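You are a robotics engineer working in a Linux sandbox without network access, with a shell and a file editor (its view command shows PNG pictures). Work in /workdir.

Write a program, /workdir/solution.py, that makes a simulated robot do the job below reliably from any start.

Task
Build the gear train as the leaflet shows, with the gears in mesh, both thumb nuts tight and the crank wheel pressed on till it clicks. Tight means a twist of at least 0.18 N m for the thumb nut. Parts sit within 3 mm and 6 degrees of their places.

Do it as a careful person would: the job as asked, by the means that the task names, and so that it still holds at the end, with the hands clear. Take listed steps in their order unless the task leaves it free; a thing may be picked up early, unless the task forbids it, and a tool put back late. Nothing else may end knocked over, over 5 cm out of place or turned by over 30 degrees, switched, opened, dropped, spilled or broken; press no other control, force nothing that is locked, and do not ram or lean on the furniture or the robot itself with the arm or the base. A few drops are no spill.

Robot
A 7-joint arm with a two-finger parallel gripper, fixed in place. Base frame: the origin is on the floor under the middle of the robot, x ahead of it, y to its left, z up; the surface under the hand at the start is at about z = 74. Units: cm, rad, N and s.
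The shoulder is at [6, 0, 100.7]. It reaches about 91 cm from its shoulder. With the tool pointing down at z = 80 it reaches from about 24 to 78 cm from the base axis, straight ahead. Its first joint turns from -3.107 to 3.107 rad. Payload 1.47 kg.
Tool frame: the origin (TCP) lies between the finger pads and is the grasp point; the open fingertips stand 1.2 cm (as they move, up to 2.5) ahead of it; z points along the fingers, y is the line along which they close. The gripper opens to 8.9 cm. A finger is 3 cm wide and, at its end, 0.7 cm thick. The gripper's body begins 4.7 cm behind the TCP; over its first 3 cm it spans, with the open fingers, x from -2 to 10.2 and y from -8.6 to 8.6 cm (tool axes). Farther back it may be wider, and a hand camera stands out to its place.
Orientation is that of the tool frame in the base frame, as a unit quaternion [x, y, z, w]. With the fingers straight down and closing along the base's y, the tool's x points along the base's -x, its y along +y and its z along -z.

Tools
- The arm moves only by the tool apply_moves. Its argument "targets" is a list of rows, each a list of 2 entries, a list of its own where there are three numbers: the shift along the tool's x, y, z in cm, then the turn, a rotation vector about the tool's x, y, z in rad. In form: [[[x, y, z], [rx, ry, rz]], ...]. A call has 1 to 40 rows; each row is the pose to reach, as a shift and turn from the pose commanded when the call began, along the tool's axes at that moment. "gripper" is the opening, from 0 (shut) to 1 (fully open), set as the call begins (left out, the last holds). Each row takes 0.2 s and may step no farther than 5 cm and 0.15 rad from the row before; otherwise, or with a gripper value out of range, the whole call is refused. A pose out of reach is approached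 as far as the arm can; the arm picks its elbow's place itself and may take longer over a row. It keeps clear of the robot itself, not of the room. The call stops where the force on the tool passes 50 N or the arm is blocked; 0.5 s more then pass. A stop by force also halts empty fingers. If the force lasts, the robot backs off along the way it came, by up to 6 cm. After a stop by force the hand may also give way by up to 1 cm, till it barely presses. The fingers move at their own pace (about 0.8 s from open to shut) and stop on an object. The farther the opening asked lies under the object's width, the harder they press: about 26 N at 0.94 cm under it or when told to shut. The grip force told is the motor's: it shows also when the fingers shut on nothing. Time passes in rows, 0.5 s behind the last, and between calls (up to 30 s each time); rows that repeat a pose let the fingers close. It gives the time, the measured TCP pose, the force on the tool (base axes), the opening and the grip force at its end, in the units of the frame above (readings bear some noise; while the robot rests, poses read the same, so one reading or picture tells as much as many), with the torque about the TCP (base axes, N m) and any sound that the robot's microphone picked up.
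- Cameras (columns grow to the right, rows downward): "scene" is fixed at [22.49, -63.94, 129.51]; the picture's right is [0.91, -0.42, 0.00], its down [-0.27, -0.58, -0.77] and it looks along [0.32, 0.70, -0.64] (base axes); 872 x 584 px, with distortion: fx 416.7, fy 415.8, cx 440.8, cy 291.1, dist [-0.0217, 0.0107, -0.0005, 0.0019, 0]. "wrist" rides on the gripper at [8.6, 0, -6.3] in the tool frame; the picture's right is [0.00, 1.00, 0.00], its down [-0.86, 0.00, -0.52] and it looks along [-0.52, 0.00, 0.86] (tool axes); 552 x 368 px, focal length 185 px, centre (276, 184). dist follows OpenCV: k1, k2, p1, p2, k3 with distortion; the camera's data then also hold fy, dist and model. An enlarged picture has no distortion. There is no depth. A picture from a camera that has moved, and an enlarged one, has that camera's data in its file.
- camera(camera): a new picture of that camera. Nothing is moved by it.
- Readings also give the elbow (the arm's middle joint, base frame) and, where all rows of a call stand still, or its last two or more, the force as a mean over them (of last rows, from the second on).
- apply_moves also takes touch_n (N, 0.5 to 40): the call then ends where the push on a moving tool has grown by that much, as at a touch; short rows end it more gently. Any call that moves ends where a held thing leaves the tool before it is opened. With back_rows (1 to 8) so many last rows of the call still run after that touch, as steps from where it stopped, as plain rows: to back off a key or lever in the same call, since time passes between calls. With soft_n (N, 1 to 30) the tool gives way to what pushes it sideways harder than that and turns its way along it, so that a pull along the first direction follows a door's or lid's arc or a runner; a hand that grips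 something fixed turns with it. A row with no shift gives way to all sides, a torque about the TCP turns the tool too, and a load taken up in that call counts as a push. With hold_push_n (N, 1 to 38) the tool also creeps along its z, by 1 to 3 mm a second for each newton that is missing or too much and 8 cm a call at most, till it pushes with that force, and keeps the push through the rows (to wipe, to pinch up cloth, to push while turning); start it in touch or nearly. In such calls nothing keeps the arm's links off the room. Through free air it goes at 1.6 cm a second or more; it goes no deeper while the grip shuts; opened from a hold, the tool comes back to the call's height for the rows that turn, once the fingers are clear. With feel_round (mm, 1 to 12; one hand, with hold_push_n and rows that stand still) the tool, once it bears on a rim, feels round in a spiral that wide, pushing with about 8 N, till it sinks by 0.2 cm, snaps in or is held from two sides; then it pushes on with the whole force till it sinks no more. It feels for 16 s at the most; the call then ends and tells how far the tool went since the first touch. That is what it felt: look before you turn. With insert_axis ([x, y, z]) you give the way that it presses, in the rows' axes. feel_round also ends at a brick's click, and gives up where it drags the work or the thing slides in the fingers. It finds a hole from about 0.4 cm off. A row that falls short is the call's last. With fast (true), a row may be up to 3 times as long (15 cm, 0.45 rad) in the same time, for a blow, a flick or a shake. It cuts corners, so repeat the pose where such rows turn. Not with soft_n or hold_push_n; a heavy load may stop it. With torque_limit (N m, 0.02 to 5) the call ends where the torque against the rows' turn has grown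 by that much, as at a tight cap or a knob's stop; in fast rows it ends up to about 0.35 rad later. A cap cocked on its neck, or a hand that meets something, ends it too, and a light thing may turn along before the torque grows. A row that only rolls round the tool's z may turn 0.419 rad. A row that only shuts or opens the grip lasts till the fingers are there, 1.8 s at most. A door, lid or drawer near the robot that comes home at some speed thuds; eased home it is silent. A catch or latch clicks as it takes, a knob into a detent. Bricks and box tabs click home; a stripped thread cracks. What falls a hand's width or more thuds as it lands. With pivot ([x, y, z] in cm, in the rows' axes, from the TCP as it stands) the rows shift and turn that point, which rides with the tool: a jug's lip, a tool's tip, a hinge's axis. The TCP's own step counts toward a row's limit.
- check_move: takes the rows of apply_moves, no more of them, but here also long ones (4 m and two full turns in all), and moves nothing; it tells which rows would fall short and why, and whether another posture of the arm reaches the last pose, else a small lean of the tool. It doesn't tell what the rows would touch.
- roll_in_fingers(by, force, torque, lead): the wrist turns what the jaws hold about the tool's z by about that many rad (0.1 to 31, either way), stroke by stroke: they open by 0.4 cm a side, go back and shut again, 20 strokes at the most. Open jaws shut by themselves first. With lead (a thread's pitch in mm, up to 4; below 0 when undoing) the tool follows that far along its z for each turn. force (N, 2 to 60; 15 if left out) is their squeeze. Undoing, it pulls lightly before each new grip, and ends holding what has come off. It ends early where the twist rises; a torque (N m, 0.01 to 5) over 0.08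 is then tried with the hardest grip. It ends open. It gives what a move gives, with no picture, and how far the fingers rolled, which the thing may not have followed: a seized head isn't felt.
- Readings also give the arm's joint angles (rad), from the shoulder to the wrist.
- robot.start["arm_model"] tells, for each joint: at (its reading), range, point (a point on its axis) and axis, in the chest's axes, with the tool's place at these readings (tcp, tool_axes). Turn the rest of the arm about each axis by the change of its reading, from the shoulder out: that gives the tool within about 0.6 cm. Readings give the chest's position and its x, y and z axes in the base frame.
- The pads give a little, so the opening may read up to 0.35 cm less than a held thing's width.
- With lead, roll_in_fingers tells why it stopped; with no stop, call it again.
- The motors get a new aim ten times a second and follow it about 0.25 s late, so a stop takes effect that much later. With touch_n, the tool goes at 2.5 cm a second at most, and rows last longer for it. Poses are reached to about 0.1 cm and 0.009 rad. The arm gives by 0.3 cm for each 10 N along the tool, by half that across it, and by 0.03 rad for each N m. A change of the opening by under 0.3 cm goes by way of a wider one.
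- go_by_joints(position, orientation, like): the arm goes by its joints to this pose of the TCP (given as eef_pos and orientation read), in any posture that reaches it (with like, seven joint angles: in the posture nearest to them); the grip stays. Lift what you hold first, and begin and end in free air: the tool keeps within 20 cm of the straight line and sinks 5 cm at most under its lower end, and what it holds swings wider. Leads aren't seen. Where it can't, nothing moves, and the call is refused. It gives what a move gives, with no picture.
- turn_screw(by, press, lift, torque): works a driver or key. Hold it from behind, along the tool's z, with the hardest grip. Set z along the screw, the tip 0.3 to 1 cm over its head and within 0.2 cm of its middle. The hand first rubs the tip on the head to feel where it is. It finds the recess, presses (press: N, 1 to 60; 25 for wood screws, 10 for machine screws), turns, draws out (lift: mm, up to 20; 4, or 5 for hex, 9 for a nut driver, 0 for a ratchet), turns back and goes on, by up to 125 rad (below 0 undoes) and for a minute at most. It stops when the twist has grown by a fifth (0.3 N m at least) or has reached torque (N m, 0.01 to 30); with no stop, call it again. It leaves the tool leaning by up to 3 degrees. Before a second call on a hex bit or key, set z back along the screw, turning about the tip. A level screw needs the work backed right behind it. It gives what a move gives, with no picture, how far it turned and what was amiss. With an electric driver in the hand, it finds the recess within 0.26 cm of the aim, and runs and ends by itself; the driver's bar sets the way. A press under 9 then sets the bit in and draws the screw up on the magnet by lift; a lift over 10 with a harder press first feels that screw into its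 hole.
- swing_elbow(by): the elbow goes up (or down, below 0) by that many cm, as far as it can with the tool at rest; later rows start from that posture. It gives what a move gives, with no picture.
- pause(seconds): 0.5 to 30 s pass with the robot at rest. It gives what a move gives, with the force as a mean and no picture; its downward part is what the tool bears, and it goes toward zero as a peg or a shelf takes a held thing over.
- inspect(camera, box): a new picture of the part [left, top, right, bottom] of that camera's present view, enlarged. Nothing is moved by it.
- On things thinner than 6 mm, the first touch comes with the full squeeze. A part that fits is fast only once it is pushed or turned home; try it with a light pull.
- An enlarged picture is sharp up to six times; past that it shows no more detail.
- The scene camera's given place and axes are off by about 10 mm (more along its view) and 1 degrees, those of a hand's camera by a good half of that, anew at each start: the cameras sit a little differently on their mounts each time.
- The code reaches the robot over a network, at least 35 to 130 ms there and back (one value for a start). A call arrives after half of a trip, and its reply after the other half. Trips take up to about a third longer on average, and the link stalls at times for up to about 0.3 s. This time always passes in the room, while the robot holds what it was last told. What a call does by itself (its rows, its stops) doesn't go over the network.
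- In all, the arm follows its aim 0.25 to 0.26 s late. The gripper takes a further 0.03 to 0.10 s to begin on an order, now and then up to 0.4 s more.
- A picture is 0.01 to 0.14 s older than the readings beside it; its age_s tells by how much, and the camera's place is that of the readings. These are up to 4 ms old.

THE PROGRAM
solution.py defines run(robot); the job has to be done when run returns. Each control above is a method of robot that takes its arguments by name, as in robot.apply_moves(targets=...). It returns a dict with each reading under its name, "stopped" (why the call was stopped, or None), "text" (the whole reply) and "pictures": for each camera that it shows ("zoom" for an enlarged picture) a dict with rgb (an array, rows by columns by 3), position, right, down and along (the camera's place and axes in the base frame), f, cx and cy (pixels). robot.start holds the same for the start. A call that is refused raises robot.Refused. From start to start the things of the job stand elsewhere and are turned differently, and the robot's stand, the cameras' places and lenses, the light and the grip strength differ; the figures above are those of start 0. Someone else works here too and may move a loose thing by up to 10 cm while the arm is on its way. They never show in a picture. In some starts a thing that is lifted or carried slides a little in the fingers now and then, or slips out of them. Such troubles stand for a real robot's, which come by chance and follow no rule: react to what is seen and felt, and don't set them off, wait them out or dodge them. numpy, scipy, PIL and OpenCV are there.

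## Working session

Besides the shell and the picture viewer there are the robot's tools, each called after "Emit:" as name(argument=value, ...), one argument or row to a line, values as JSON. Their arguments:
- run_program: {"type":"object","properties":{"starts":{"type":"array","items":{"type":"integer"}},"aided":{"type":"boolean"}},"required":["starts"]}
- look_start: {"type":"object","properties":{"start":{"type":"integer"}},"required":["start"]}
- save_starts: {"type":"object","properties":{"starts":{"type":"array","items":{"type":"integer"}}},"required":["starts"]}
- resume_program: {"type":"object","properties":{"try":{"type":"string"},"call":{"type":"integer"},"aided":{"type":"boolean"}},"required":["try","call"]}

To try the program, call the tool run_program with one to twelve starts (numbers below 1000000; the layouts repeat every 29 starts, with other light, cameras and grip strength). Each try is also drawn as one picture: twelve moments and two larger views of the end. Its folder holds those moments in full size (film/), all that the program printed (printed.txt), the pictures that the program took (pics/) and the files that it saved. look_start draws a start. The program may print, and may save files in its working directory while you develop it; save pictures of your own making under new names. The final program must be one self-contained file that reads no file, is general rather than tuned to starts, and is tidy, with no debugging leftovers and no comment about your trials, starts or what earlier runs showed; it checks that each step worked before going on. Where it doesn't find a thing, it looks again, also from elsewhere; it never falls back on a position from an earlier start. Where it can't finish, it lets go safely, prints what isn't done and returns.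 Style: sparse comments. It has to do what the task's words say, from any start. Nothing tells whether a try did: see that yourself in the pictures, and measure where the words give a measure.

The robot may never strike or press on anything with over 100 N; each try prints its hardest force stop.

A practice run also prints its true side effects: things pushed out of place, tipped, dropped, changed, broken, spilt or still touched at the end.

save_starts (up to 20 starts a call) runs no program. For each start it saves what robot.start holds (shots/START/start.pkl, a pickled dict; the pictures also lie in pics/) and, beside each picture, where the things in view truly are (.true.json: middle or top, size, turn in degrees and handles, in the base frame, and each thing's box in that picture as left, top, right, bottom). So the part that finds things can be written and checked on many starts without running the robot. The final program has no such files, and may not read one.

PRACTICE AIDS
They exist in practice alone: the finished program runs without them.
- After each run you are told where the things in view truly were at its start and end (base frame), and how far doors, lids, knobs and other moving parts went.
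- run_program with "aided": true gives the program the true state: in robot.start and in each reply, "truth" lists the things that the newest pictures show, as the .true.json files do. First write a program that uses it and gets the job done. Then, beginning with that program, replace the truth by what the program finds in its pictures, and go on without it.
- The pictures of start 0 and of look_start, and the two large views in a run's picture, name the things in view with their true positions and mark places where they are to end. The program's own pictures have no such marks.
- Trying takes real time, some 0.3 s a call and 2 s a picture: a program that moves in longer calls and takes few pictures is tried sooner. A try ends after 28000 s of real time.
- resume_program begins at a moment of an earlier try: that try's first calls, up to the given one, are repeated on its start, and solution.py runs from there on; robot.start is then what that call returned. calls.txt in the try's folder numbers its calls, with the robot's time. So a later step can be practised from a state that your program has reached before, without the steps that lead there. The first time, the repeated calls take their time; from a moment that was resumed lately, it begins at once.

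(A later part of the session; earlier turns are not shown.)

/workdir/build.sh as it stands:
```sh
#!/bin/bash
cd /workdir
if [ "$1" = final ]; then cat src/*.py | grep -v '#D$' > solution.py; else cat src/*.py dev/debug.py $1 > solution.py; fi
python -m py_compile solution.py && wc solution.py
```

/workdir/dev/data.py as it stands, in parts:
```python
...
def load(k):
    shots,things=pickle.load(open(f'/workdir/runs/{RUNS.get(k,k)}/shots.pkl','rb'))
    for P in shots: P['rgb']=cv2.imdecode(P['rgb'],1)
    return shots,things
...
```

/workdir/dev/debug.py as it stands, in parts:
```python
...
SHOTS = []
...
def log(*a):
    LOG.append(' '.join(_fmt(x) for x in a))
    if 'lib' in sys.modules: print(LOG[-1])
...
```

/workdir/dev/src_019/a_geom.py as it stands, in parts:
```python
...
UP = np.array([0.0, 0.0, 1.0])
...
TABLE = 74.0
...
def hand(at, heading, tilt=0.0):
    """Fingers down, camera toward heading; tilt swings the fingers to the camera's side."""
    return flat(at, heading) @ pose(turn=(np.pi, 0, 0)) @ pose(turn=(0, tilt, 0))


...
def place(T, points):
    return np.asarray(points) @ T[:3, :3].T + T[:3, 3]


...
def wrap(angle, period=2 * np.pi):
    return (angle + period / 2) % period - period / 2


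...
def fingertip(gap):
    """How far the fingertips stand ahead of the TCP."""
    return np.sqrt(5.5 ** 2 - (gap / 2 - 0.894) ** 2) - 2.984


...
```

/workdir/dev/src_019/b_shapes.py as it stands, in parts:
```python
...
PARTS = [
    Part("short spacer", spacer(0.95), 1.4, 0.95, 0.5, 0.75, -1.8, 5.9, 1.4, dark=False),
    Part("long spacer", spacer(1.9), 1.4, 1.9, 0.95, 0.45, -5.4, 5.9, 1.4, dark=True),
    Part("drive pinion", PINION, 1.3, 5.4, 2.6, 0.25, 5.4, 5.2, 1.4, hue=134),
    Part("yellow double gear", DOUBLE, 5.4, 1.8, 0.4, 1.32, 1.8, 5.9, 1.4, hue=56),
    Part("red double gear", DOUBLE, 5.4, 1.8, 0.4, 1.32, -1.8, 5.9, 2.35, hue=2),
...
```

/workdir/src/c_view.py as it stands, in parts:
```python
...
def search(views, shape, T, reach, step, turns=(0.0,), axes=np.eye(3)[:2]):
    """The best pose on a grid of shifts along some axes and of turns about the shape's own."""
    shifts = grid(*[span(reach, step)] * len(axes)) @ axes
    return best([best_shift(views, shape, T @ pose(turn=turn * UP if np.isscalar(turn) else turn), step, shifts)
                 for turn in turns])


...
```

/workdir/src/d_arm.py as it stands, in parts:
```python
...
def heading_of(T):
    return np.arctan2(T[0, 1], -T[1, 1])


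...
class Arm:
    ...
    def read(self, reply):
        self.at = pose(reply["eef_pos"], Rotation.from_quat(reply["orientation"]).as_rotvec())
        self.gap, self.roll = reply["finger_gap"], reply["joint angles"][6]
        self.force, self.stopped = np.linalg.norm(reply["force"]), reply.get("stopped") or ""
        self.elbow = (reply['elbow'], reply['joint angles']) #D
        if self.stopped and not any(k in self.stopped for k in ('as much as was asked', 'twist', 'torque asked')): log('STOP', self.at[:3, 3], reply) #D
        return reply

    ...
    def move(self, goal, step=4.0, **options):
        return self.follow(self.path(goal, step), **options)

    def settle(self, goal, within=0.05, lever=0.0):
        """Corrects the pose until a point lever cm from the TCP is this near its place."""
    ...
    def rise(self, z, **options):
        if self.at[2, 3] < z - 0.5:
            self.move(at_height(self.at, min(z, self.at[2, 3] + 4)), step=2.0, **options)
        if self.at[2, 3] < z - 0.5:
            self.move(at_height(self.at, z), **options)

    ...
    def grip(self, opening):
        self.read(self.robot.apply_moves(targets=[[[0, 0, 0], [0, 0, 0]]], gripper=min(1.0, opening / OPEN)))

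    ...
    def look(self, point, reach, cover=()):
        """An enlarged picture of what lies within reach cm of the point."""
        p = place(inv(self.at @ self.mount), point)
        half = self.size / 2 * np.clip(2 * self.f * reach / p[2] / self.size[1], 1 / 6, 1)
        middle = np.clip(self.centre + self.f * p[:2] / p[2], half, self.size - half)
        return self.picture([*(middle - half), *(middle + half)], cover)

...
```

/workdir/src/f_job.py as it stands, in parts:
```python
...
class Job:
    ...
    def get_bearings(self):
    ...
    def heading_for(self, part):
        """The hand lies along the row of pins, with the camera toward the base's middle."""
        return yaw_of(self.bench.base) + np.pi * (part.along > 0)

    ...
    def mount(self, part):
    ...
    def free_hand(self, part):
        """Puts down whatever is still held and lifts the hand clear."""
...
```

```bash
cd /workdir; for s in 48 50; do echo == $s; grep -A4 "^rolled" runs/028_start$s/log.txt | grep -v "^--\|  move\|^STOP" | sed 's/the twist at the wrist rose to the torque asked for/T/; s/fingers rolled/r/' | awk '/^rolled/{print; next} /truth/{printf "      %s\n", $0}' | cut -c1-190 | sed 's/    truth//'; done | head -170
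```

```text
== 48
rolled 30 [58.02  7.57 82.56] -2.616 (-0.040 -0.020 0.020) F [-0.4, -0.4, 0.2] gap 3.87 t 350.7 r: 16.755 | strokes: 6
       65 thumb nut (58.000 7.600 80.400) yaw 180.000 tilt 0 (79.700 81.100)
       65 thumb nut (35.400 -3.000 74.700) yaw -119.000 tilt 0 (74.000 75.400)
       65 gear train base (58.000 -2.000 77.300) yaw -90.000 tilt 0 (74.000 80.600)
rolled 30 [58.02  7.56 82.37] 3.138 (0.010 0.000 0.000) F [0.0, 1.1, -0.4] gap 3.87 t 411.8 r: 16.232 | strokes: 6
       66 thumb nut (58.000 7.600 80.200) yaw -31.000 tilt 0 (79.500 80.900)
       66 thumb nut (35.400 -3.000 74.700) yaw -119.000 tilt 0 (74.000 75.400)
       66 gear train base (58.000 -2.000 77.300) yaw -90.000 tilt 0 (74.000 80.600)
rolled 30 [57.94  7.57 82.32] 3.136 (0.020 0.010 0.000) F [0.8, 0.2, 0.1] gap 3.87 t 482.2 r: 15.708 | strokes: 7
       67 thumb nut (58.000 7.600 80.100) yaw 40.000 tilt 0 (79.400 80.800)
       67 thumb nut (35.400 -3.000 74.700) yaw -119.000 tilt 0 (74.000 75.400)
       67 gear train base (58.000 -2.000 77.300) yaw -90.000 tilt 0 (74.000 80.600)
rolled 30 [57.97  7.57 82.32] -3.128 (-0.010 0.000 0.050) F [1.0, 0.0, 0.0] gap 3.87 t 549.8 r: 15.708 | strokes: 6
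       68 thumb nut (58.000 7.600 80.100) yaw 37.000 tilt 0 (79.400 80.800)
       68 thumb nut (35.400 -3.000 74.700) yaw -119.000 tilt 0 (74.000 75.400)
       68 gear train base (58.000 -2.000 77.300) yaw -90.000 tilt 0 (74.000 80.600)
rolled 15 [57.91  7.57 82.34] -0.992 (-0.010 0.020 -0.020) F [-0.1, 0.7, -0.4] gap 3.94 t 617.2 r: 10.472 | strokes: 7
       69 thumb nut (58.000 7.600 80.100) yaw 35.000 tilt 0 (79.400 80.800)
       69 thumb nut (35.400 -3.000 74.700) yaw -119.000 tilt 0 (74.000 75.400)
       69 gear train base (58.000 -2.000 77.300) yaw -90.000 tilt 0 (74.000 80.600)
rolled 30 [58.    7.61 82.31] 3.038 (0.010 -0.020 -0.020) F [0.3, -0.8, 0.2] gap 3.86 t 676.7 r: 14.835 | strokes: 6
       70 thumb nut (58.000 7.500 80.100) yaw 33.000 tilt 0 (79.400 80.800)
       70 thumb nut (35.400 -3.000 74.700) yaw -119.000 tilt 0 (74.000 75.400)
       70 gear train base (58.000 -2.100 77.300) yaw -90.000 tilt 0 (74.000 80.600)
rolled 15 [57.93  7.55 82.26] 3.054 (0.020 -0.020 0.030) F [0.1, 0.8, 0.7] gap 3.86 t 742.6 r: 15.708 | strokes: 6
       71 thumb nut (57.900 7.500 80.100) yaw 32.000 tilt 0 (79.400 80.800)
       71 thumb nut (35.400 -3.000 74.700) yaw -119.000 tilt 0 (74.000 75.400)
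       71 gear train base (58.000 -2.100 77.300) yaw -90.000 tilt 0 (74.000 80.600)
rolled 30 [57.96  7.45 82.22] 3.076 (-0.020 -0.020 0.030) F [-0.5, 0.6, 0.6] gap 3.86 t 809.8 r: 15.708 | strokes: 6
       72 thumb nut (57.900 7.500 80.100) yaw 30.000 tilt 0 (79.400 80.800)
       72 thumb nut (35.400 -3.000 74.700) yaw -119.000 tilt 0 (74.000 75.400)
       72 gear train base (58.000 -2.100 77.300) yaw -90.000 tilt 0 (74.000 80.600)
rolled 15 [57.95  7.54 82.19] -0.090 (-0.010 0.000 -0.020) F [-0.2, 0.2, -0.9] gap 3.86 t 846.6 r: 4.206 | strokes: 4 | stopped: T
       73 thumb nut (57.900 7.500 80.100) yaw 30.000 tilt 0 (79.400 80.800)
       73 thumb nut (35.400 -3.000 74.700) yaw -119.000 tilt 0 (74.000 75.400)
       73 gear train base (58.000 -2.100 77.300) yaw -90.000 tilt 0 (74.000 80.600)
rolled 15 [ 57.87 -11.68  82.5 ] 2.626 (-0.010 0.030 -0.020) F [0.2, 0.4, 0.4] gap 3.85 t 967.2 r: 20.944 | strokes: 7
       86 thumb nut (58.000 7.500 80.100) yaw 30.000 tilt 0 (79.400 80.800)
       86 thumb nut (57.900 -11.700 80.400) yaw 120.000 tilt 0 (79.700 81.100)
       86 gear train base (57.900 -2.100 77.300) yaw -90.000 tilt 0 (74.000 80.600)
rolled 15 [ 57.97 -11.74  82.38] 2.786 (0.000 0.010 -0.010) F [0.2, -0.6, -0.3] gap 3.85 t 1026.8 r: 15.533 | strokes: 6
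       87 thumb nut (58.000 7.500 80.100) yaw 30.000 tilt 0 (79.400 80.800)
       87 thumb nut (57.900 -11.700 80.100) yaw -51.000 tilt 0 (79.400 80.800)
       87 gear train base (57.900 -2.100 77.300) yaw -90.000 tilt 0 (74.000 80.600)
rolled 15 [ 57.91 -11.69  82.35] -3.130 (0.040 0.030 -0.020) F [-0.5, -1.0, 0.1] gap 3.85 t 1054.8 r: 2.443 | strokes: 3 | stopped: T
       88 thumb nut (58.000 7.500 80.100) yaw 30.000 tilt 0 (79.400 80.800)
       88 thumb nut (57.900 -11.700 80.100) yaw -137.000 tilt 0 (79.400 80.800)
       88 gear train base (57.900 -2.100 77.300) yaw -90.000 tilt 0 (74.000 80.600)
rolled 15 [ 57.91 -11.7   82.33] -2.437 (-0.010 0.020 0.000) F [0.7, -0.7, -0.5] gap 3.94 t 1132.3 r: 11.17 | strokes: 8 | stopped: T
       89 thumb nut (58.000 7.500 80.100) yaw 30.000 tilt 0 (79.400 80.800)
       89 thumb nut (57.900 -11.700 80.100) yaw -141.000 tilt 0 (79.400 80.800)
       89 gear train base (57.900 -2.100 77.300) yaw -90.000 tilt 0 (74.000 80.600)
rolled 30 [ 57.89 -11.73  82.25] -0.735 (0.000 -0.010 -0.050) F [1.2, -0.2, -0.4] gap 3.94 t 1199.5 r: 11.921 | strokes: 6 | stopped: T
       90 thumb nut (58.000 7.500 80.100) yaw 30.000 tilt 0 (79.400 80.800)
       90 thumb nut (57.900 -11.700 80.100) yaw -143.000 tilt 0 (79.400 80.800)
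       90 gear train base (57.900 -2.100 77.300) yaw -90.000 tilt 0 (74.000 80.600)
rolled 15 [ 57.9  -11.76  82.28] -0.436 (-0.030 -0.030 0.010) F [0.2, 0.6, 0.0] gap 3.94 t 1257.1 r: 7.034 | strokes: 8 | stopped: T
       91 thumb nut (58.000 7.500 80.100) yaw 30.000 tilt 0 (79.400 80.800)
       91 thumb nut (57.900 -11.700 80.100) yaw -143.000 tilt 0 (79.400 80.800)
       91 gear train base (57.900 -2.100 77.300) yaw -90.000 tilt 0 (74.000 80.600)
rolled 30 [ 57.83 -11.81  82.23] 2.726 (-0.010 0.010 0.000) F [0.6, 0.9, 0.3] gap 3.91 t 1326.4 r: 18.85 | strokes: 7
       92 thumb nut (58.000 7.500 80.100) yaw 30.000 tilt 0 (79.400 80.800)
       92 thumb nut (57.900 -11.700 80.100) yaw -145.000 tilt 0 (79.400 80.800)
       92 gear train base (57.900 -2.100 77.300) yaw -90.000 tilt 0 (74.000 80.600)
rolled 15 [ 57.82 -11.77  82.33] -0.450 (0.000 -0.010 0.000) F [0.2, -0.5, -0.8] gap 3.91 t 1362.4 r: 4.224 | strokes: 4 | stopped: T
       93 thumb nut (58.000 7.400 80.100) yaw 30.000 tilt 0 (79.400 80.800)
       93 thumb nut (57.800 -11.800 80.100) yaw -146.000 tilt 0 (79.400 80.800)
       93 gear train base (57.900 -2.200 77.300) yaw -90.000 tilt 0 (74.000 80.600)
rolled 30 [ 57.84 -11.81  82.36] 2.694 (0.010 0.000 -0.020) F [-0.1, -0.1, 0.7] gap 3.91 t 1424.8 r: 15.708 | strokes: 6
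       94 thumb nut (58.000 7.400 80.100) yaw 30.000 tilt 0 (79.400 80.800)
       94 thumb nut (57.800 -11.800 80.100) yaw -147.000 tilt 0 (79.400 80.800)
       94 gear train base (57.900 -2.200 77.300) yaw -90.000 tilt 0 (74.000 80.600)
== 50
rolled 30 [57.99  7.53 82.79] 3.128 (-0.010 0.010 0.020) F [-0.6, -0.1, 0.6] gap 3.88 t 182.8 r: 17.279 | strokes: 7
       34 thumb nut (52.700 -22.900 75.100) yaw -93.000 tilt 0 (74.400 75.800)
       34 thumb nut (58.000 7.600 80.400) yaw -10.000 tilt 0 (79.700 81.100)
       34 gear train base (58.000 -2.000 77.300) yaw -90.000 tilt 0 (74.000 80.600)
rolled 30 [57.95  7.56 82.63] 3.118 (0.000 0.020 -0.010) F [0.6, 0.7, -0.3] gap 3.88 t 244.0 r: 15.708 | strokes: 6
       35 thumb nut (52.700 -22.900 75.100) yaw -93.000 tilt 0 (74.400 75.800)
       35 thumb nut (58.000 7.600 80.200) yaw 168.000 tilt 0 (79.500 80.900)
       35 gear train base (58.000 -2.000 77.300) yaw -90.000 tilt 0 (74.000 80.600)
rolled 30 [58.    7.58 82.6 ] 0.307 (0.000 -0.020 0.010) F [0.2, -0.1, 1.0] gap 3.93 t 308.0 r: 8.36 | strokes: 7
       36 thumb nut (52.700 -22.900 75.100) yaw -93.000 tilt 0 (74.400 75.800)
       36 thumb nut (57.900 7.600 80.100) yaw -115.000 tilt 0 (79.400 80.800)
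       36 gear train base (58.000 -2.000 77.300) yaw -90.000 tilt 0 (74.000 80.600)
rolled 30 [57.84  7.5  82.57] -1.962 (-0.010 0.000 0.000) F [0.8, 0.4, 0.2] gap 4.01 t 369.1 r: 12.566 | strokes: 6 | stopped: T
       37 thumb nut (52.700 -22.900 75.100) yaw -93.000 tilt 0 (74.400 75.800)
       37 thumb nut (57.900 7.600 80.100) yaw -119.000 tilt 0 (79.400 80.800)
       37 gear train base (57.900 -2.000 77.300) yaw -90.000 tilt 0 (74.000 80.600)
rolled 15 [57.86  7.61 82.74] -2.041 (0.000 -0.020 0.030) F [-0.2, -0.1, 0.0] gap 3.89 t 427.2 r: 4.555 | strokes: 7 | stopped: T
       38 thumb nut (52.700 -22.900 75.100) yaw -93.000 tilt 0 (74.400 75.800)
       38 thumb nut (57.900 7.600 80.100) yaw -121.000 tilt 0 (79.400 80.800)
       38 gear train base (57.900 -2.000 77.300) yaw -90.000 tilt 0 (74.000 80.600)
rolled 30 [57.83  7.55 82.8 ] -0.440 (0.010 -0.010 0.020) F [0.0, 0.1, 0.1] gap 3.89 t 469.7 r: 5.603 | strokes: 4 | stopped: T
       39 thumb nut (52.700 -22.900 75.100) yaw -93.000 tilt 0 (74.400 75.800)
       39 thumb nut (57.900 7.600 80.100) yaw -122.000 tilt 0 (79.400 80.800)
       39 gear train base (57.900 -2.000 77.300) yaw -90.000 tilt 0 (74.000 80.600)
rolled 15 [57.91  7.47 82.88] -0.775 (0.010 -0.020 -0.020) F [0.4, -0.5, -0.2] gap 4.01 t 542.2 r: 13.945 | strokes: 8
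       40 thumb nut (52.700 -22.900 75.100) yaw -93.000 tilt 0 (74.400 75.800)
       40 thumb nut (57.900 7.600 80.100) yaw -124.000 tilt 0 (79.400 80.800)
       40 gear train base (57.900 -2.000 77.300) yaw -90.000 tilt 0 (74.000 80.600)
rolled 30 [57.84  7.62 82.9 ] -1.084 (0.000 -0.040 0.010) F [-0.4, -0.3, -0.1] gap 3.95 t 619.9 r: 16.04 | strokes: 8
       41 thumb nut (52.700 -22.900 75.100) yaw -93.000 tilt 0 (74.400 75.800)
       41 thumb nut (57.900 7.600 80.100) yaw -126.000 tilt 0 (79.400 80.800)
       41 gear train base (57.900 -2.000 77.300) yaw -90.000 tilt 0 (74.000 80.600)
rolled 15 [57.8   7.6  82.91] 1.829 (0.000 0.010 -0.010) F [-0.8, 0.2, 0.1] gap 3.84 t 683.2 r: 9.477 | strokes: 8 | stopped: T
       42 thumb nut (52.700 -22.900 75.100) yaw -93.000 tilt 0 (74.400 75.800)
       42 thumb nut (57.800 7.600 80.100) yaw -126.000 tilt 0 (79.400 80.800)
       42 gear train base (57.900 -2.000 77.300) yaw -90.000 tilt 0 (74.000 80.600)
rolled 15 [ 57.99 -11.59  82.56] 2.790 (-0.020 0.020 -0.020) F [-0.3, 0.0, -0.1] gap 3.87 t 783.7 r: 20.769 | strokes: 7
       49 thumb nut (58.000 -11.600 80.400) yaw 153.000 tilt 0 (79.700 81.100)
       49 thumb nut (57.800 7.600 80.100) yaw -126.000 tilt 0 (79.400 80.800)
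       49 gear train base (57.900 -2.000 77.300) yaw -90.000 tilt 0 (74.000 80.600)
rolled 15 [ 57.91 -11.57  82.43] 2.774 (0.000 -0.030 -0.010) F [0.0, 0.1, 0.6] gap 3.87 t 843.4 r: 15.708 | strokes: 6
       50 thumb nut (58.000 -11.600 80.100) yaw -32.000 tilt 0 (79.400 80.800)
       50 thumb nut (57.800 7.600 80.100) yaw -126.000 tilt 0 (79.400 80.800)
       50 gear train base (57.900 -2.000 77.300) yaw -90.000 tilt 0 (74.000 80.600)
rolled 15 [ 57.99 -11.6   82.47] 2.790 (0.000 -0.010 0.010) F [0.5, 0.0, 0.4] gap 3.87 t 906.2 r: 11.868 | strokes: 6 | stopped: it turns too hard, or the strokes slip, at about 0.24 N m
       51 thumb nut (58.000 -11.600 80.100) yaw -115.000 tilt 0 (79.400 80.800)
       51 thumb nut (57.800 7.600 80.100) yaw -126.000 tilt 0 (79.400 80.800)
       51 gear train base (57.900 -2.000 77.300) yaw -90.000 tilt 0 (74.000 80.600)
rolled 15 [ 57.96 -11.6   82.49] -0.601 (0.000 -0.020 0.000) F [-1.3, 0.0, 0.3] gap 3.87 t 977.5 r: 12.619 | strokes: 7 | stopped: T
       52 thumb nut (57.900 -11.600 80.100) yaw -118.000 tilt 0 (79.400 80.800)
       52 thumb nut (57.800 7.600 80.100) yaw -126.000 tilt 0 (79.400 80.800)
       52 gear train base (57.900 -2.000 77.300) yaw -90.000 tilt 0 (74.000 80.600)
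rolled 30 [ 57.95 -11.68  82.41] 2.724 (0.030 0.020 0.000) F [-0.2, -0.1, -0.6] gap 3.87 t 1046.2 r: 15.551 | strokes: 7
       53 thumb nut (57.900 -11.700 80.100) yaw -121.000 tilt 0 (79.400 80.800)
       53 thumb nut (57.800 7.500 80.100) yaw -126.000 tilt 0 (79.400 80.800)
       53 gear train base (57.900 -2.100 77.300) yaw -90.000 tilt 0 (74.000 80.600)
rolled 15 [ 57.98 -11.76  82.48] -1.439 (0.020 0.010 0.000) F [0.2, 0.4, 0.0] gap 3.91 t 1118.7 r: 13.596 | strokes: 7
       54 thumb nut (57.900 -11.700 80.100) yaw -123.000 tilt 0 (79.400 80.800)
       54 thumb nut (57.900 7.500 80.100) yaw -126.000 tilt 0 (79.400 80.800)
       54 gear train base (57.900 -2.100 77.300) yaw -90.000 tilt 0 (74.000 80.600)
rolled 30 [ 57.87 -11.74  82.48] 0.349 (0.000 0.010 0.010) F [0.1, -0.6, -0.8] gap 3.88 t 1191.3 r: 11.746 | strokes: 8
       55 thumb nut (57.900 -11.700 80.100) yaw -125.000 tilt 0 (79.400 80.800)
       55 thumb nut (57.900 7.500 80.100) yaw -126.000 tilt 0 (79.400 80.800)
       55 gear train base (57.900 -2.100 77.300) yaw -90.000 tilt 0 (74.000 80.600)
rolled 15 [ 57.86 -11.72  82.44] 1.015 (0.010 -0.010 0.020) F [0.0, -0.2, -0.4] gap 3.93 t 1240.8 r: 6.231 | strokes: 6 | stopped: T
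       56 thumb nut (57.800 -11.700 80.100) yaw -126.000 tilt 0 (79.400 80.800)
       56 thumb nut (57.900 7.500 80.100) yaw -126.000 tilt 0 (79.400 80.800)
       56 gear train base (57.800 -2.100 77.300) yaw -90.000 tilt 0 (74.000 80.600)
rolled 30 [ 57.82 -11.73  82.45] -0.522 (-0.010 0.020 -0.020) F [-1.6, -0.4, -0.2] gap 3.87 t 1270.9 r: 4.608 | strokes: 4 | stopped: T
       57 thumb nut (57.800 -11.700 80.100) yaw -126.000 tilt 0 (79.400 80.800)
       57 thumb nut (57.900 7.500 80.100) yaw -126.000 tilt 0 (79.400 80.800)
       57 gear train base (57.800 -2.100 77.300) yaw -90.000 tilt 0 (74.000 80.600)
```

```bash
cd /workdir && grep -ln "torque_limit\|'torque'\|\"torque\"" dev/*.py runs/*/solution.py 2>/dev/null | head -20; grep -h "torque" runs/00[2-8]*/printed.txt | cut -c1-250 | head -20; cat dev/z_nut.txt | head -10
```

```text
dev/arm1.py
dev/arm2.py
dev/debug.py
dev/mini2.py
dev/sol_014.py
runs/004_start0/solution.py
runs/005_start0/solution.py
runs/006_start0/solution.py
runs/007_start0/solution.py
runs/008_start0/solution.py
runs/012_start0/solution.py
runs/013_start1/solution.py
runs/013_start2/solution.py
runs/013_start3/solution.py
runs/013_start4/solution.py
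runs/013_start5/solution.py
runs/013_start6/solution.py
runs/014_start1/solution.py
runs/014_start4/solution.py
runs/015_start10/solution.py
{'stopped': None, 'text': 't: 0.0\neef_pos: [46.62, 26.04, 99.14]\norientation: [0.0, 1.0, 0.0, 0.0]\nforce: [-0.3, -0.2, 0.2]\ntorque: [0.05, 0.0, -0.04]\nfinger_gap: 8.88\nfinger_force: 0.0\njoint angles: [0.461, 0.028, 0.112, 1.937, -0.003, 1.176,
torque: [-0.04, 0.04, 0.02]
{'stopped': None, 't': 3.0, 'eef_pos': [57.85, 4.9, 95.11], 'orientation': [0.708, 0.707, 0.0, 0.0], 'force': [1.2, -1.3, -0.1], 'torque': [-0.04, 0.04, 0.02], 'finger_gap': 8.88, 'finger_force': 0.0, 'joint angles': [0.227, 0.183, -0.143, 1.862, 0.0
torque: [-0.03, -0.01, -0.01]
torque: [0.03, -0.05, 0.02]
torque: [0.0, -0.08, 0.01]
torque: [0.02, -0.07, 0.03]
torque: [-0.01, -0.02, -0.01]
torque: [-0.01, -0.01, -0.02]
torque: [0.01, 0.02, 0.0]
torque: [-0.02, -0.02, 0.0]
torque: [0.0, -0.03, -0.02]
torque: [0.02, 0.03, -0.02]
torque: [-0.02, -0.07, 0.0]
torque: [-0.02, -0.01, 0.0]
26 roll_in_fingers {'by': 31, 'lead': 1.0, 'torque': 0.25} p [58.    7.57 82.58] F [0.2, -1.1, 0.1] T [-0.01, -0.03, -0.02] gap 3.87 t 337.4 ['fingers rolled: 17.279', 'strokes: 7']
29 roll_in_fingers {'by': 31, 'lead': 1.0, 'torque': 0.25} p [57.99  7.58 82.48] F [1.0, 0.3, -1.0] T [-0.01, 0.0, 0.02] gap 3.87 t 397.6 ['fingers rolled: 15.708', 'strokes: 6']
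32 roll_in_fingers {'by': 31, 'lead': 1.0, 'torque': 0.25} p [57.96  7.62 82.38] F [-0.3, -0.7, 0.5] T [0.0, -0.03, 0.03] gap 3.87 t 432.5 ['fingers rolled: 4.992', 'strokes: 4']
73 roll_in_fingers {'by': 31, 'lead': 1.0, 'torque': 0.25} p [ 58.04 -11.63  82.68] F [0.1, 0.6, -0.5] T [-0.02, -0.06, -0.02] gap 3.89 t 538.2 ['fingers rolled: 17.628', 'strokes: 7']
76 roll_in_fingers {'by': 31, 'lead': 1.0, 'torque': 0.25} p [ 57.99 -11.57  82.49] F [-0.5, 0.0, 0.6] T [0.02, -0.01, -0.01] gap 3.89 t 598.3 ['fingers rolled: 15.708', 'strokes: 6']
first thumb  72   171 ? 0.81->0.80 t178 21s
first thumb  72   176 ? 0.32->0.64 t 90 16s
first thumb  72   197 ? 0.67->0.66 t 91 12s
first thumb  72   202 ? 0.90->0.96 t  0 15s
first thumb  72   207 ? 0.90->0.96 t  0 15s
second thumb 72   230 ? 0.78->0.79 t178 11s
second thumb 72   235 ? 0.32->0.67 t 89 11s
second thumb 72   256 ? 0.65->0.64 t 88 13s
second thumb 72   261 ? 0.88->0.95 t  0 14s
second thumb 72   266 ? 0.86->0.92 t  0 18s
```

```bash
cd /workdir && cat > dev/mini3.py <<'EOF'


_Job = Job
class Job(_Job):
    def build(self):
        self.get_bearings()
        for part in PARTS[6:9]:
            self.last, self.doubtful, self.examined = None, [], False
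            for attempt in range(3):
                try:
                    log('=====', part.name, attempt)
                    self.mount(part)
                    break
                except (Setback, self.robot.Refused) as e:
                    log('SETBACK', part.name, e); self.free_hand(part)

    def nut_yaw(self, waist):
        self.arm.look(waist, 3)
        return [(t['yaw'], t['foot_top_z'][0]) for t in SHOTS[-1]['truth'] if 'nut' in t['name'] and np.hypot(t['centre'][0] - waist[0], t['centre'][1] - waist[1]) < 1]

    def steps(self, waist, by, count):
        arm, robot = self.arm, self.robot
        for i in range(count):
            reply = arm.read(robot.apply_moves(targets=[[[0, 0, 0], [0, 0, by]]] * 2))
            tz = [reply['torque'][2]]
            for _ in range(2):
                reply = arm.read(robot.apply_moves(targets=[[[0, 0, 0], [0, 0, 0]]]))
                tz.append(reply['torque'][2])
            log('step', by, np.degrees(heading_of(arm.at)), 'tz', tz, np.mean(tz), 'grip', reply['finger_force'], 'F', reply['force'], 'nut', self.nut_yaw(waist))

    def tighten(self, part):
        arm, robot = self.arm, self.robot
        waist = place(arm.at @ self.held, part.waist * UP)
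        arm.grip(part.width + 1.2)
        self.held = None
        arm.settle(hand(waist + (fingertip(part.width) - 0.5) * UP, heading_of(arm.at)), 0.06)
        log('engaged', self.nut_yaw(waist))
        def roll(by):
            reply = arm.read(robot.roll_in_fingers(by=by, lead=1.0, torque=0.25))
            log('rolled', arm.at[:3, 3], arm.roll, reply, self.nut_yaw(waist))
            return reply
        def regrip():
            arm.grip(part.width + 1.2)
            turn = np.clip(-2.0 - arm.roll, -5, 5)
            for goal in (turn / 2, turn / 2):
                n = int(abs(goal) / 0.4) + 1
                arm.read(robot.apply_moves(targets=[[[0, 0, 0], [0, 0, goal * (k + 1) / n]] for k in range(n)]))
            arm.settle(hand((*waist[:2], arm.at[2, 3]), heading_of(arm.at)), 0.06)
            arm.grip(0)
            log('regrip', arm.roll, self.nut_yaw(waist))
        if part is PARTS[7]:
            done = 0
            for _ in range(2):
                done += float(re.search(r"fingers rolled: ([\d.]+)", roll(min(31, 34 - done))['text'])[1])
            for _ in range(3):
                regrip()
                reply = arm.read(robot.apply_moves(targets=[[[0, 0, 0], [0, 0, 0.075 * (k + 1)]] for k in range(40)], torque_limit=0.06))
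                log('sweep', arm.roll, reply['torque'], reply, self.nut_yaw(waist))
                if reply['stopped']:
                    break
            self.steps(waist, 0.06, 16)
            regrip()
            self.steps(waist, -0.03, 14)
        else:
            for _ in range(4):
                if roll(31)['stopped']:
                    break
            regrip()
            self.steps(waist, 0.03, 16)
        arm.grip(part.width + 1.2)
        arm.rise(TABLE + 12)
        arm.move(hand(arm.at[:3, 3], self.heading_for(part)))
EOF
./build.sh dev/mini3.py
```

```text
 1613  9690 78474 solution.py
```

Emit:
run_program(
  starts=[50],
  aided=true,
)

```text
start 50: the program ran to its end; ended at 622 s after 354 calls; force stops 0; side effects: none; picture: runs/029_start50/film.png
truly, at the start (base frame, cm): short spacer middle [43.5, 4.5, 74.5], turned -40.0 degrees; long spacer middle [73.0, 3.7, 74.9], turned -125.0 degrees; drive pinion middle [76.9, 7.3, 76.7], turned 81.0 degrees; yellow double gear middle [38.6, 16.6, 74.9], turned 7.0 degrees; red double gear middle [61.0, 27.2, 75.3], turned -90.0 degrees; blue output gear middle [68.9, 27.2, 75.0], turned -85.0 degrees; bridge plate middle [61.1, -32.0, 74.8], turned -1.0 degrees; thumb nut middle [52.7, -22.9, 75.1], turned -93.0 degrees; thumb nut middle [58.9, -22.9, 75.1], turned -95.0 degrees; crank wheel middle [73.5, -5.8, 75.5], turned 130.0 degrees; gear train base middle [58.0, -2.0, 77.3], turned -90.0 degrees; gear tray middle [61.0, 23.0, 74.6], turned -90.0 degrees
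truly, at the end (base frame, cm): short spacer middle [43.5, 4.5, 74.5], turned -40.0 degrees; long spacer middle [73.0, 3.7, 74.9], turned -125.0 degrees; yellow double gear middle [38.6, 16.6, 74.9], turned 7.0 degrees; red double gear middle [61.0, 27.2, 75.3], turned -90.0 degrees; blue output gear middle [68.9, 27.2, 75.0], turned -85.0 degrees; bridge plate middle [58.1, -2.1, 79.0], turned -90.0 degrees; thumb nut middle [58.1, -11.7, 80.1], turned -113.0 degrees; thumb nut middle [57.9, 7.5, 80.1], turned -106.0 degrees; crank wheel middle [73.5, -5.8, 75.5], turned 130.0 degrees; gear train base middle [58.0, -2.1, 77.3], turned -90.0 degrees; fittings tray middle [61.1, -27.0, 74.6], turned -90.0 degrees; gear train leaflet middle [90.0, -2.0, 87.3], turned -90.0 degrees; gear tray middle [61.0, 23.0, 74.6], turned -90.0 degrees
Built, but the crank wheel was not heard to click.
STOP [57.91  7.58 82.39] F [-1.3, 0.0, -0.2] gap 2.54 t 277.7 stopped in row 21: the torque grew by the amount asked; the commanded pose is now the me
```

```bash
cd /workdir; grep "^step\|^rolled\|^regrip\|^sweep\|^engaged\|=====" runs/029_start50/log.txt | cut -c1-230
```

```text
===== bridge plate 0
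===== first thumb nut 0
engaged ((-96.000 80.000))
rolled [57.97  7.5  82.61] 3.067 F [1.2, -0.1, -0.7] gap 3.99 t 182.6 fingers rolled: 17.279 | strokes: 7 ((-9.000 79.700))
rolled [57.94  7.53 82.37] 3.058 F [0.3, 1.3, -0.8] gap 3.87 t 242.7 fingers rolled: 15.708 | strokes: 6 ((168.000 79.500))
regrip -1.632 ((168.000 79.500))
sweep 1.199 (-0.020 -0.060 0.020) F [0.5, 0.7, -2.1] gap 2.56 t 262.7  ((-5.000 79.400))
regrip -1.817 ((-5.000 79.400))
sweep -0.394 (0.000 0.010 -0.040) F [-1.3, 0.0, -0.2] gap 2.54 t 277.7 stopped in row 21: the torque grew by the amount asked; the commanded pose is now the measured one ((-91.000 79.400))
step 0.060 28.128 tz (0.030 0.050 0.010) 0.030 grip 22.100 F (-0.400 -1.000 0.500) nut ((-94.000 79.400))
step 0.060 24.486 tz (0.050 0.050 0.050) 0.050 grip 22.200 F (0.700 -0.500 0.800) nut ((-98.000 79.400))
step 0.060 21.205 tz (0.040 0.050 0.010) 0.033 grip 22.100 F (0.500 0.700 1.200) nut ((-101.000 79.400))
step 0.060 17.946 tz (0.070 0.110 0.020) 0.067 grip 22.000 F (0.300 -0.400 -0.500) nut ((-104.000 79.400))
step 0.060 14.478 tz (0.090 0.030 0.060) 0.060 grip 21.500 F (0.400 -0.100 0.000) nut ((-106.000 79.400))
step 0.060 10.908 tz (0.130 0.030 0.070) 0.077 grip 22.100 F (0.200 0.500 -0.300) nut ((-108.000 79.400))
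step 0.060 7.568 tz (0.110 0.090 0.060) 0.087 grip 21.900 F (0.900 0.300 0.100) nut ((-110.000 79.400))
step 0.060 4.128 tz (0.110 0.120 0.070) 0.100 grip 22.100 F (0.300 0.100 -0.600) nut ((-111.000 79.400))
step 0.060 0.803 tz (0.100 0.050 -0.010) 0.047 grip 21.700 F (-0.500 0.300 -0.200) nut ((-111.000 79.400))
step 0.060 -2.749 tz (0.090 0.060 0.020) 0.057 grip 21.800 F (0.200 0.400 -0.200) nut ((-111.000 79.400))
step 0.060 -6.308 tz (0.050 0.060 0.020) 0.043 grip 22.300 F (0.500 -0.300 0.200) nut ((-111.000 79.400))
step 0.060 -9.642 tz (0.120 0.020 0.000) 0.047 grip 21.600 F (-1.000 -0.300 -0.300) nut ((-111.000 79.400))
step 0.060 -12.971 tz (0.090 0.140 0.120) 0.117 grip 21.400 F (0.800 0.400 0.000) nut ((-112.000 79.400))
step 0.060 -16.682 tz (0.160 0.140 0.110) 0.137 grip 22.100 F (0.100 -0.500 -0.200) nut ((-112.000 79.400))
step 0.060 -20.149 tz (0.130 0.100 0.080) 0.103 grip 21.800 F (0.300 0.600 1.200) nut ((-112.000 79.400))
step 0.060 -23.541 tz (0.140 0.090 0.110) 0.113 grip 21.500 F (-0.100 0.500 -0.700) nut ((-112.000 79.400))
regrip -1.847 ((-112.000 79.400))
step -0.030 121.847 tz (-0.100 -0.020 -0.040) -0.053 grip 22.000 F (-1.100 1.700 0.600) nut ((-112.000 79.400))
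step -0.030 123.282 tz (-0.030 -0.030 -0.040) -0.033 grip 21.000 F (-0.500 -0.500 -0.500) nut ((-112.000 79.400))
step -0.030 125.385 tz (-0.060 -0.100 0.010) -0.050 grip 22.000 F (-1.500 0.200 0.200) nut ((-112.000 79.400))
step -0.030 126.768 tz (-0.090 -0.070 -0.070) -0.077 grip 21.900 F (1.000 -1.300 0.600) nut ((-112.000 79.400))
step -0.030 128.817 tz (-0.090 -0.100 0.000) -0.063 grip 21.600 F (-0.100 -0.200 3.600) nut ((-111.000 79.400))
step -0.030 130.306 tz (-0.140 -0.110 -0.090) -0.113 grip 21.300 F (-1.000 -0.800 3.200) nut ((-111.000 79.400))
step -0.030 132.203 tz (-0.100 -0.010 -0.030) -0.047 grip 22.200 F (-1.800 -0.600 3.100) nut ((-110.000 79.400))
step -0.030 133.844 tz (-0.090 -0.070 -0.070) -0.077 grip 21.700 F (-0.700 -0.900 2.900) nut ((-109.000 79.400))
step -0.030 135.844 tz (-0.150 -0.070 -0.030) -0.083 grip 22.000 F (0.000 -0.400 3.500) nut ((-109.000 79.400))
step -0.030 137.440 tz (-0.070 -0.060 -0.010) -0.047 grip 22.000 F (-2.100 1.500 0.600) nut ((-108.000 79.400))
step -0.030 139.035 tz (-0.140 -0.070 -0.020) -0.077 grip 21.900 F (-0.200 0.400 0.800) nut ((-108.000 79.400))
step -0.030 140.739 tz (-0.080 0.000 0.030) -0.017 grip 21.600 F (0.200 0.200 -0.200) nut ((-107.000 79.400))
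step -0.030 142.550 tz (-0.130 -0.060 -0.020) -0.070 grip 22.400 F (0.100 -0.300 0.600) nut ((-107.000 79.400))
step -0.030 144.362 tz (-0.090 -0.050 0.010) -0.043 grip 22.400 F (0.400 1.100 -0.600) nut ((-107.000 79.400))
===== second thumb nut 0
engaged ((-93.000 80.000))
rolled [ 58.03 -11.67  82.5 ] 3.000 F [0.3, -0.6, -0.3] gap 3.9 t 474.7 fingers rolled: 20.769 | strokes: 7 ((156.000 79.700))
rolled [ 58.03 -11.67  82.3 ] 3.009 F [-0.5, 0.3, 0.4] gap 3.9 t 534.5 fingers rolled: 15.708 | strokes: 6 ((-25.000 79.400))
rolled [ 57.99 -11.67  82.3 ] 1.492 F [-0.1, -0.5, -0.2] gap 3.9 t 559.3 fingers rolled: 1.466 | strokes: 3 | stopped: the twist at the wrist rose to the torque asked for ((-111.000 79.400))
regrip -1.763 ((-111.000 79.400))
step 0.030 91.620 tz (0.130 0.120 0.080) 0.110 grip 21.800 F (-2.800 -0.400 0.200) nut ((-111.000 79.400))
step 0.030 90.080 tz (0.090 0.100 0.070) 0.087 grip 22.300 F (-4.400 -0.200 1.300) nut ((-111.000 79.400))
step 0.030 88.054 tz (0.100 0.090 0.090) 0.093 grip 22.200 F (-4.200 -1.200 1.000) nut ((-111.000 79.400))
step 0.030 86.273 tz (0.070 0.030 0.030) 0.043 grip 22.400 F (-4.500 -1.600 1.100) nut ((-111.000 79.400))
step 0.030 84.809 tz (0.010 0.010 0.020) 0.013 grip 21.800 F (-5.000 0.700 1.800) nut ((-111.000 79.400))
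step 0.030 82.781 tz (0.090 0.060 0.010) 0.053 grip 22.000 F (-2.300 -1.600 1.100) nut ((-111.000 79.400))
step 0.030 81.489 tz (0.150 0.080 0.050) 0.093 grip 22.200 F (-4.500 1.800 0.000) nut ((-111.000 79.400))
step 0.030 79.699 tz (0.090 0.110 0.010) 0.070 grip 22.000 F (-1.400 -0.200 0.100) nut ((-112.000 79.400))
step 0.030 78.071 tz (0.140 0.140 0.160) 0.147 grip 21.600 F (-2.300 0.700 -2.300) nut ((-112.000 79.400))
step 0.030 76.031 tz (0.180 0.110 0.100) 0.130 grip 21.700 F (-2.700 1.800 -2.400) nut ((-112.000 79.400))
step 0.030 74.312 tz (0.170 0.070 0.160) 0.133 grip 22.000 F (-4.600 0.800 -0.300) nut ((-112.000 79.400))
step 0.030 72.754 tz (0.170 0.060 0.130) 0.120 grip 21.900 F (-4.300 0.900 0.300) nut ((-113.000 79.400))
step 0.030 70.715 tz (0.170 0.100 0.090) 0.120 grip 22.000 F (-1.900 0.300 0.800) nut ((-113.000 79.400))
step 0.030 69.318 tz (0.140 0.100 0.120) 0.120 grip 22.700 F (-1.400 0.800 -0.100) nut ((-113.000 79.400))
step 0.030 67.571 tz (0.020 0.090 0.060) 0.057 grip 22.100 F (1.500 0.100 -0.300) nut ((-113.000 79.400))
step 0.030 65.760 tz (0.100 0.100 0.090) 0.097 grip 22.100 F (0.200 0.000 0.100) nut ((-113.000 79.400))
```

```bash
cd /workdir && cat > dev/nuts.py <<'EOF'
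import re, sys, glob
for d in sorted(sum((glob.glob('runs/' + a) for a in sys.argv[1:]), [])):
    try: L = open(d + '/log.txt').read().split('\n')
    except OSError: continue
    out, cur = [], None
    for i, l in enumerate(L):
        def near(xy):
            for m in L[i + 1:i + 5]:
                t = re.match(r'\s+truth \d+ thumb nut \(([-\d.]+) ([-\d.]+) ([-\d.]+)\) yaw ([-\d.]+)', m)
                if t and abs(float(t[1]) - xy[0]) < 1.5 and abs(float(t[2]) - xy[1]) < 1.5: return float(t[4])
        if re.match(r'held \w+ thumb nut', l):
            xy = [float(x) for x in re.search(r'world \[([^\]]*)\]', l)[1].split()]
            cur = dict(xy=xy, y0=near(xy), s='')
        elif l.startswith('rolled') and cur:
            cur['s'] += 'T' if 'the twist' in l else 'S' if 'too hard' in l else '-'
        elif re.match(r'seated \w+ thumb nut', l) and cur:
            y1 = near(cur['xy'])
            if y1 is not None and cur['y0'] is not None: out.append(f"{cur['s']} {(cur['y0'] - y1) % 360:.0f}")
            cur = None
    print(d, out)
EOF
python dev/nuts.py '01*' '02*'
```

```text
runs/014_start1 ['--T 16', '--T 21']
runs/014_start4 ['--T 18', '--T 19']
runs/017_start0 []
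runs/017_start13 []
runs/017_start14 []
runs/017_start2 []
runs/017_start3 []
runs/017_start5 []
runs/017_start6 []
runs/017_start7 []
runs/018_start3 []
runs/019_start30 ['--TT 21', '--TT 19']
runs/019_start33 ['--TT 21', '--TT 20']
runs/019_start37 ['--TT 23', '--TTTT 25']
runs/019_start38 []
runs/019_start39 ['--TT 17', '--TT 17']
runs/019_start40 ['--TT 21', '---TTTT 26']
runs/020_start31 ['--TT 23']
runs/020_start32 ['--TT 17', '--T-T 19']
runs/020_start34 ['--TTTT 21', '--TTTT 28']
runs/020_start35 ['--TTTT 22', '--TT 20']
runs/020_start36 ['--TT 20', '--TTTT 26']
runs/020_start41 ['--TT 23', '--TT 20']
runs/020_start42 ['--TT 20', '--TT 20']
runs/020_start43 ['--TT 19', '--TT-TT 26']
runs/021_start32 []
runs/022_start0 []
runs/022_start3 []
runs/023_start2 []
runs/023_start3 []
runs/025_start17 ['--TT 23', '--TT 23']
runs/025_start46 ['--TT 19', '--TT 21']
runs/027_start104 ['--TT 22', '--TT 22']
runs/027_start133 ['--TT 19', '--TT 23']
runs/027_start44 ['--TT 21', '--TT 21']
runs/027_start45 ['--TT 22', '--TT 21']
runs/027_start47 ['--TT 22', '--TT 21']
runs/027_start48 ['--TT 22', '----T--T 114']
runs/027_start49 ['--TT 15', '--TT 22']
runs/027_start50 ['--TS 17', '--T-T 20']
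runs/027_start67 ['--TT 22', '--TT 22']
runs/027_start75 ['--TT 21', '--TT 21']
runs/028_start48 ['--------T 31', '--TTTT-T- 28']
runs/028_start50 ['---TTT--T 31', '--ST---TT 33']
runs/029_start50 ['-- 12', '--T 19']
```

```bash
cd /workdir && ls shots | tr '\n' ' '; nproc; python - <<'EOF'
import pickle, glob
for s in (0,1,2,3,4,5,6,7,8,9,10,11,12):
    try: S = pickle.load(open(f'shots/{s}/start.pkl','rb'))
    except Exception as e: print(s, e); continue
    print(s, S['eef_pos'], S['joint angles'], S['force'])
EOF
grep -h "^DROP\|slipped\|left the tool" runs/013_*/log.txt runs/014*/log.txt 2>/dev/null | head -3; grep -c "" runs/013_start*/printed.txt
```

```text
0 1 10 11 12 13 14 2 3 4 5 6 7 8 9 2
0 [46.62, 26.04, 99.14] [0.461, 0.028, 0.112, 1.937, -0.003, 1.176, -2.569] [-0.3, -0.2, 0.2]
1 [48.37, -19.18, 102.65] [-0.456, -0.045, 0.03, 1.922, 0.002, 1.265, 2.716] [0.3, -0.7, -0.4]
2 [36.66, -36.0, 101.93] [-0.833, -0.017, -0.031, 1.911, 0.0, 1.248, 2.276] [-0.5, 0.5, 0.3]
3 [35.96, -0.03, 108.97] [1.37, -1.056, -0.721, 2.166, -0.639, 1.84, -2.372] [0.1, 0.7, -0.9]
4 [39.05, -2.93, 104.56] [0.885, -0.721, -0.702, 2.262, -0.442, 1.48, -2.78] [-0.2, -1.0, -0.2]
5 [46.16, -3.47, 98.5] [1.428, 1.079, -2.014, 2.149, 0.923, 1.628, 2.286] [-0.6, -0.9, 0.4]
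6 [44.48, -29.53, 101.61] [-0.597, 0.024, -0.058, 1.871, 0.002, 1.244, 2.485] [0.7, -0.4, -0.1]
7 [42.07, 32.91, 106.32] [0.707, 0.03, 0.033, 1.73, -0.002, 1.382, -2.402] [0.4, -0.7, 1.4]
8 [29.02, 25.85, 100.51] [0.829, -0.443, 0.012, 2.358, 0.005, 1.227, -2.304] [-0.7, 0.1, 0.5]
9 [47.47, 0.9, 107.14] [1.48, -0.661, -1.065, 1.936, -0.569, 1.567, -2.618] [-0.2, -0.6, -0.4]
10 [45.06, 28.6, 98.72] [0.459, 0.037, 0.176, 1.941, -0.007, 1.164, -2.505] [-0.6, 0.8, 0.0]
11 [45.86, -6.45, 100.86] [-1.676, -0.866, 1.108, 2.117, 0.75, 1.525, 2.337] [-0.2, 0.1, -0.6]
12 [40.17, 34.35, 108.91] [0.78, 0.023, 0.009, 1.663, 0.0, 1.454, -2.353] [0.1, -0.1, 0.8]
  move [57.97   6.073 84.241] 20 {} err [-0.64   4.117  0.079] [-0.004  0.    -0.151] F [-0.8, -2.0, -1.0] gap 2.88 t 319.5 stopped in row 18: the held thing left the tool; the commanded pose is now the measured one
  move [ 61.19  -21.86   79.592] 4 {} err [-0.04   0.06  -0.232] [-0.  0. -0.] F [0.4, -0.4, 0.0] gap 0.01 t 536.7 stopped in row 4: the held thing left the tool; the commanded pose is now the measured one
SETBACK bridge plate it slipped from the fingers
runs/013_start1/printed.txt:193
runs/013_start2/printed.txt:385
runs/013_start3/printed.txt:305
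runs/013_start4/printed.txt:412
runs/013_start5/printed.txt:344
runs/013_start6/printed.txt:358
```

```bash
cd /workdir && cat > dev/mini4.py <<'EOF'


PLAN = {46.6: ('curve', 'roll'), 48.4: ('fast', 'mid'), 36.7: ('slow', 'jerk'), 39.0: ('roll', 'fast'), 39.1: ('roll', 'fast'), 44.5: ('mid', 'jerk'), 42.1: ('slow', 'curve')}
_Job = Job
class Job(_Job):
    def build(self):
        self.plan = min(PLAN.items(), key=lambda kv: abs(kv[0] - self.robot.start['eef_pos'][0]))[1]
        self.get_bearings()
        for part in PARTS[6:9]:
            self.last, self.doubtful, self.examined = None, [], False
            for attempt in range(3):
                try:
                    log('=====', part.name, attempt)
                    self.mount(part)
                    break
                except (Setback, self.robot.Refused) as e:
                    log('SETBACK', part.name, e); self.free_hand(part)

    def tighten(self, part):
        arm, robot = self.arm, self.robot
        waist = place(arm.at @ self.held, part.waist * UP)
        arm.grip(part.width + 1.2)
        self.held = None
        arm.settle(hand(waist + (fingertip(part.width) - 0.5) * UP, heading_of(arm.at)), 0.06)
        def yaw():
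            arm.look(waist, 3)
            t = [t for t in SHOTS[-1]['truth'] if 'nut' in t['name'] and np.hypot(t['centre'][0] - waist[0], t['centre'][1] - waist[1]) < 1]
            return t[0]['yaw'] if t else np.nan
        y0 = yaw()
        def past():
            return wrap(y0 - yaw(), 360)
        def turn(by, step, **kw):
            n = int(np.ceil(abs(by) / step))
            done = 0
            while n:
                k = min(n, 40, int(3 / step)); d = by / int(np.ceil(abs(by) / step))
                reply = arm.read(robot.apply_moves(targets=[[[0, 0, 0], [0, 0, d * (i + 1)]] for i in range(k)], **kw))
                n -= k
            return reply
        def regrip(roll):
            arm.grip(part.width + 1.2)
            if abs(roll - arm.roll) > 0.05: turn(roll - arm.roll, 0.41)
            arm.settle(hand((*waist[:2], arm.at[2, 3]), heading_of(arm.at)), 0.08)
            arm.grip(0)
        how = self.plan[part is PARTS[8]]
        def roll(by, torque):
            reply = arm.read(robot.roll_in_fingers(by=by, lead=1.0, torque=torque))
            log('X', how, 'rolled', arm.at[:3, 3], reply, 'past', past())
            return reply
        if how == 'curve':
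            done = 0
            for _ in range(3):
                if done < 36.3: done += float(re.search(r"fingers rolled: ([\d.]+)", roll(min(31, 36.8 - done), 0.25)['text'])[1])
            regrip(-2)
            for i in range(70):
                reply = turn(0.09, 0.1)
                log('X', how, 'tz', reply['torque'][2], 'grip', reply['finger_force'], 'gap', reply['finger_gap'], 'heading', np.degrees(heading_of(arm.at)), 'past', past())
                if arm.roll > 2.5: regrip(-2)
        else:
            for _ in range(5):
                if roll(31, 0.25)['stopped']:
                    break
        if how == 'roll':
            for _ in range(3): roll(31, 0.4)
        for name, count, by, step in (('fast', 8, 5, 0.41), ('mid', 5, 5, 0.14), ('slow', 5, 1.2, 0.03), ('jerk', 14, 0.8, 0.4)):
            if how == name:
                for i in range(count):
                    regrip(-by / 2 + 0.013 * i)
                    reply = turn(by, step)
                    log('X', how, arm.at[:3, 3], 'tz', reply['torque'][2], 'grip', reply['finger_force'], reply, 'past', past())
        arm.grip(part.width + 1.2)
        arm.rise(TABLE + 12)
        arm.move(hand(arm.at[:3, 3], self.heading_for(part)))
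EOF
./build.sh dev/mini4.py
```

```text
 1614  9761 78742 solution.py
```

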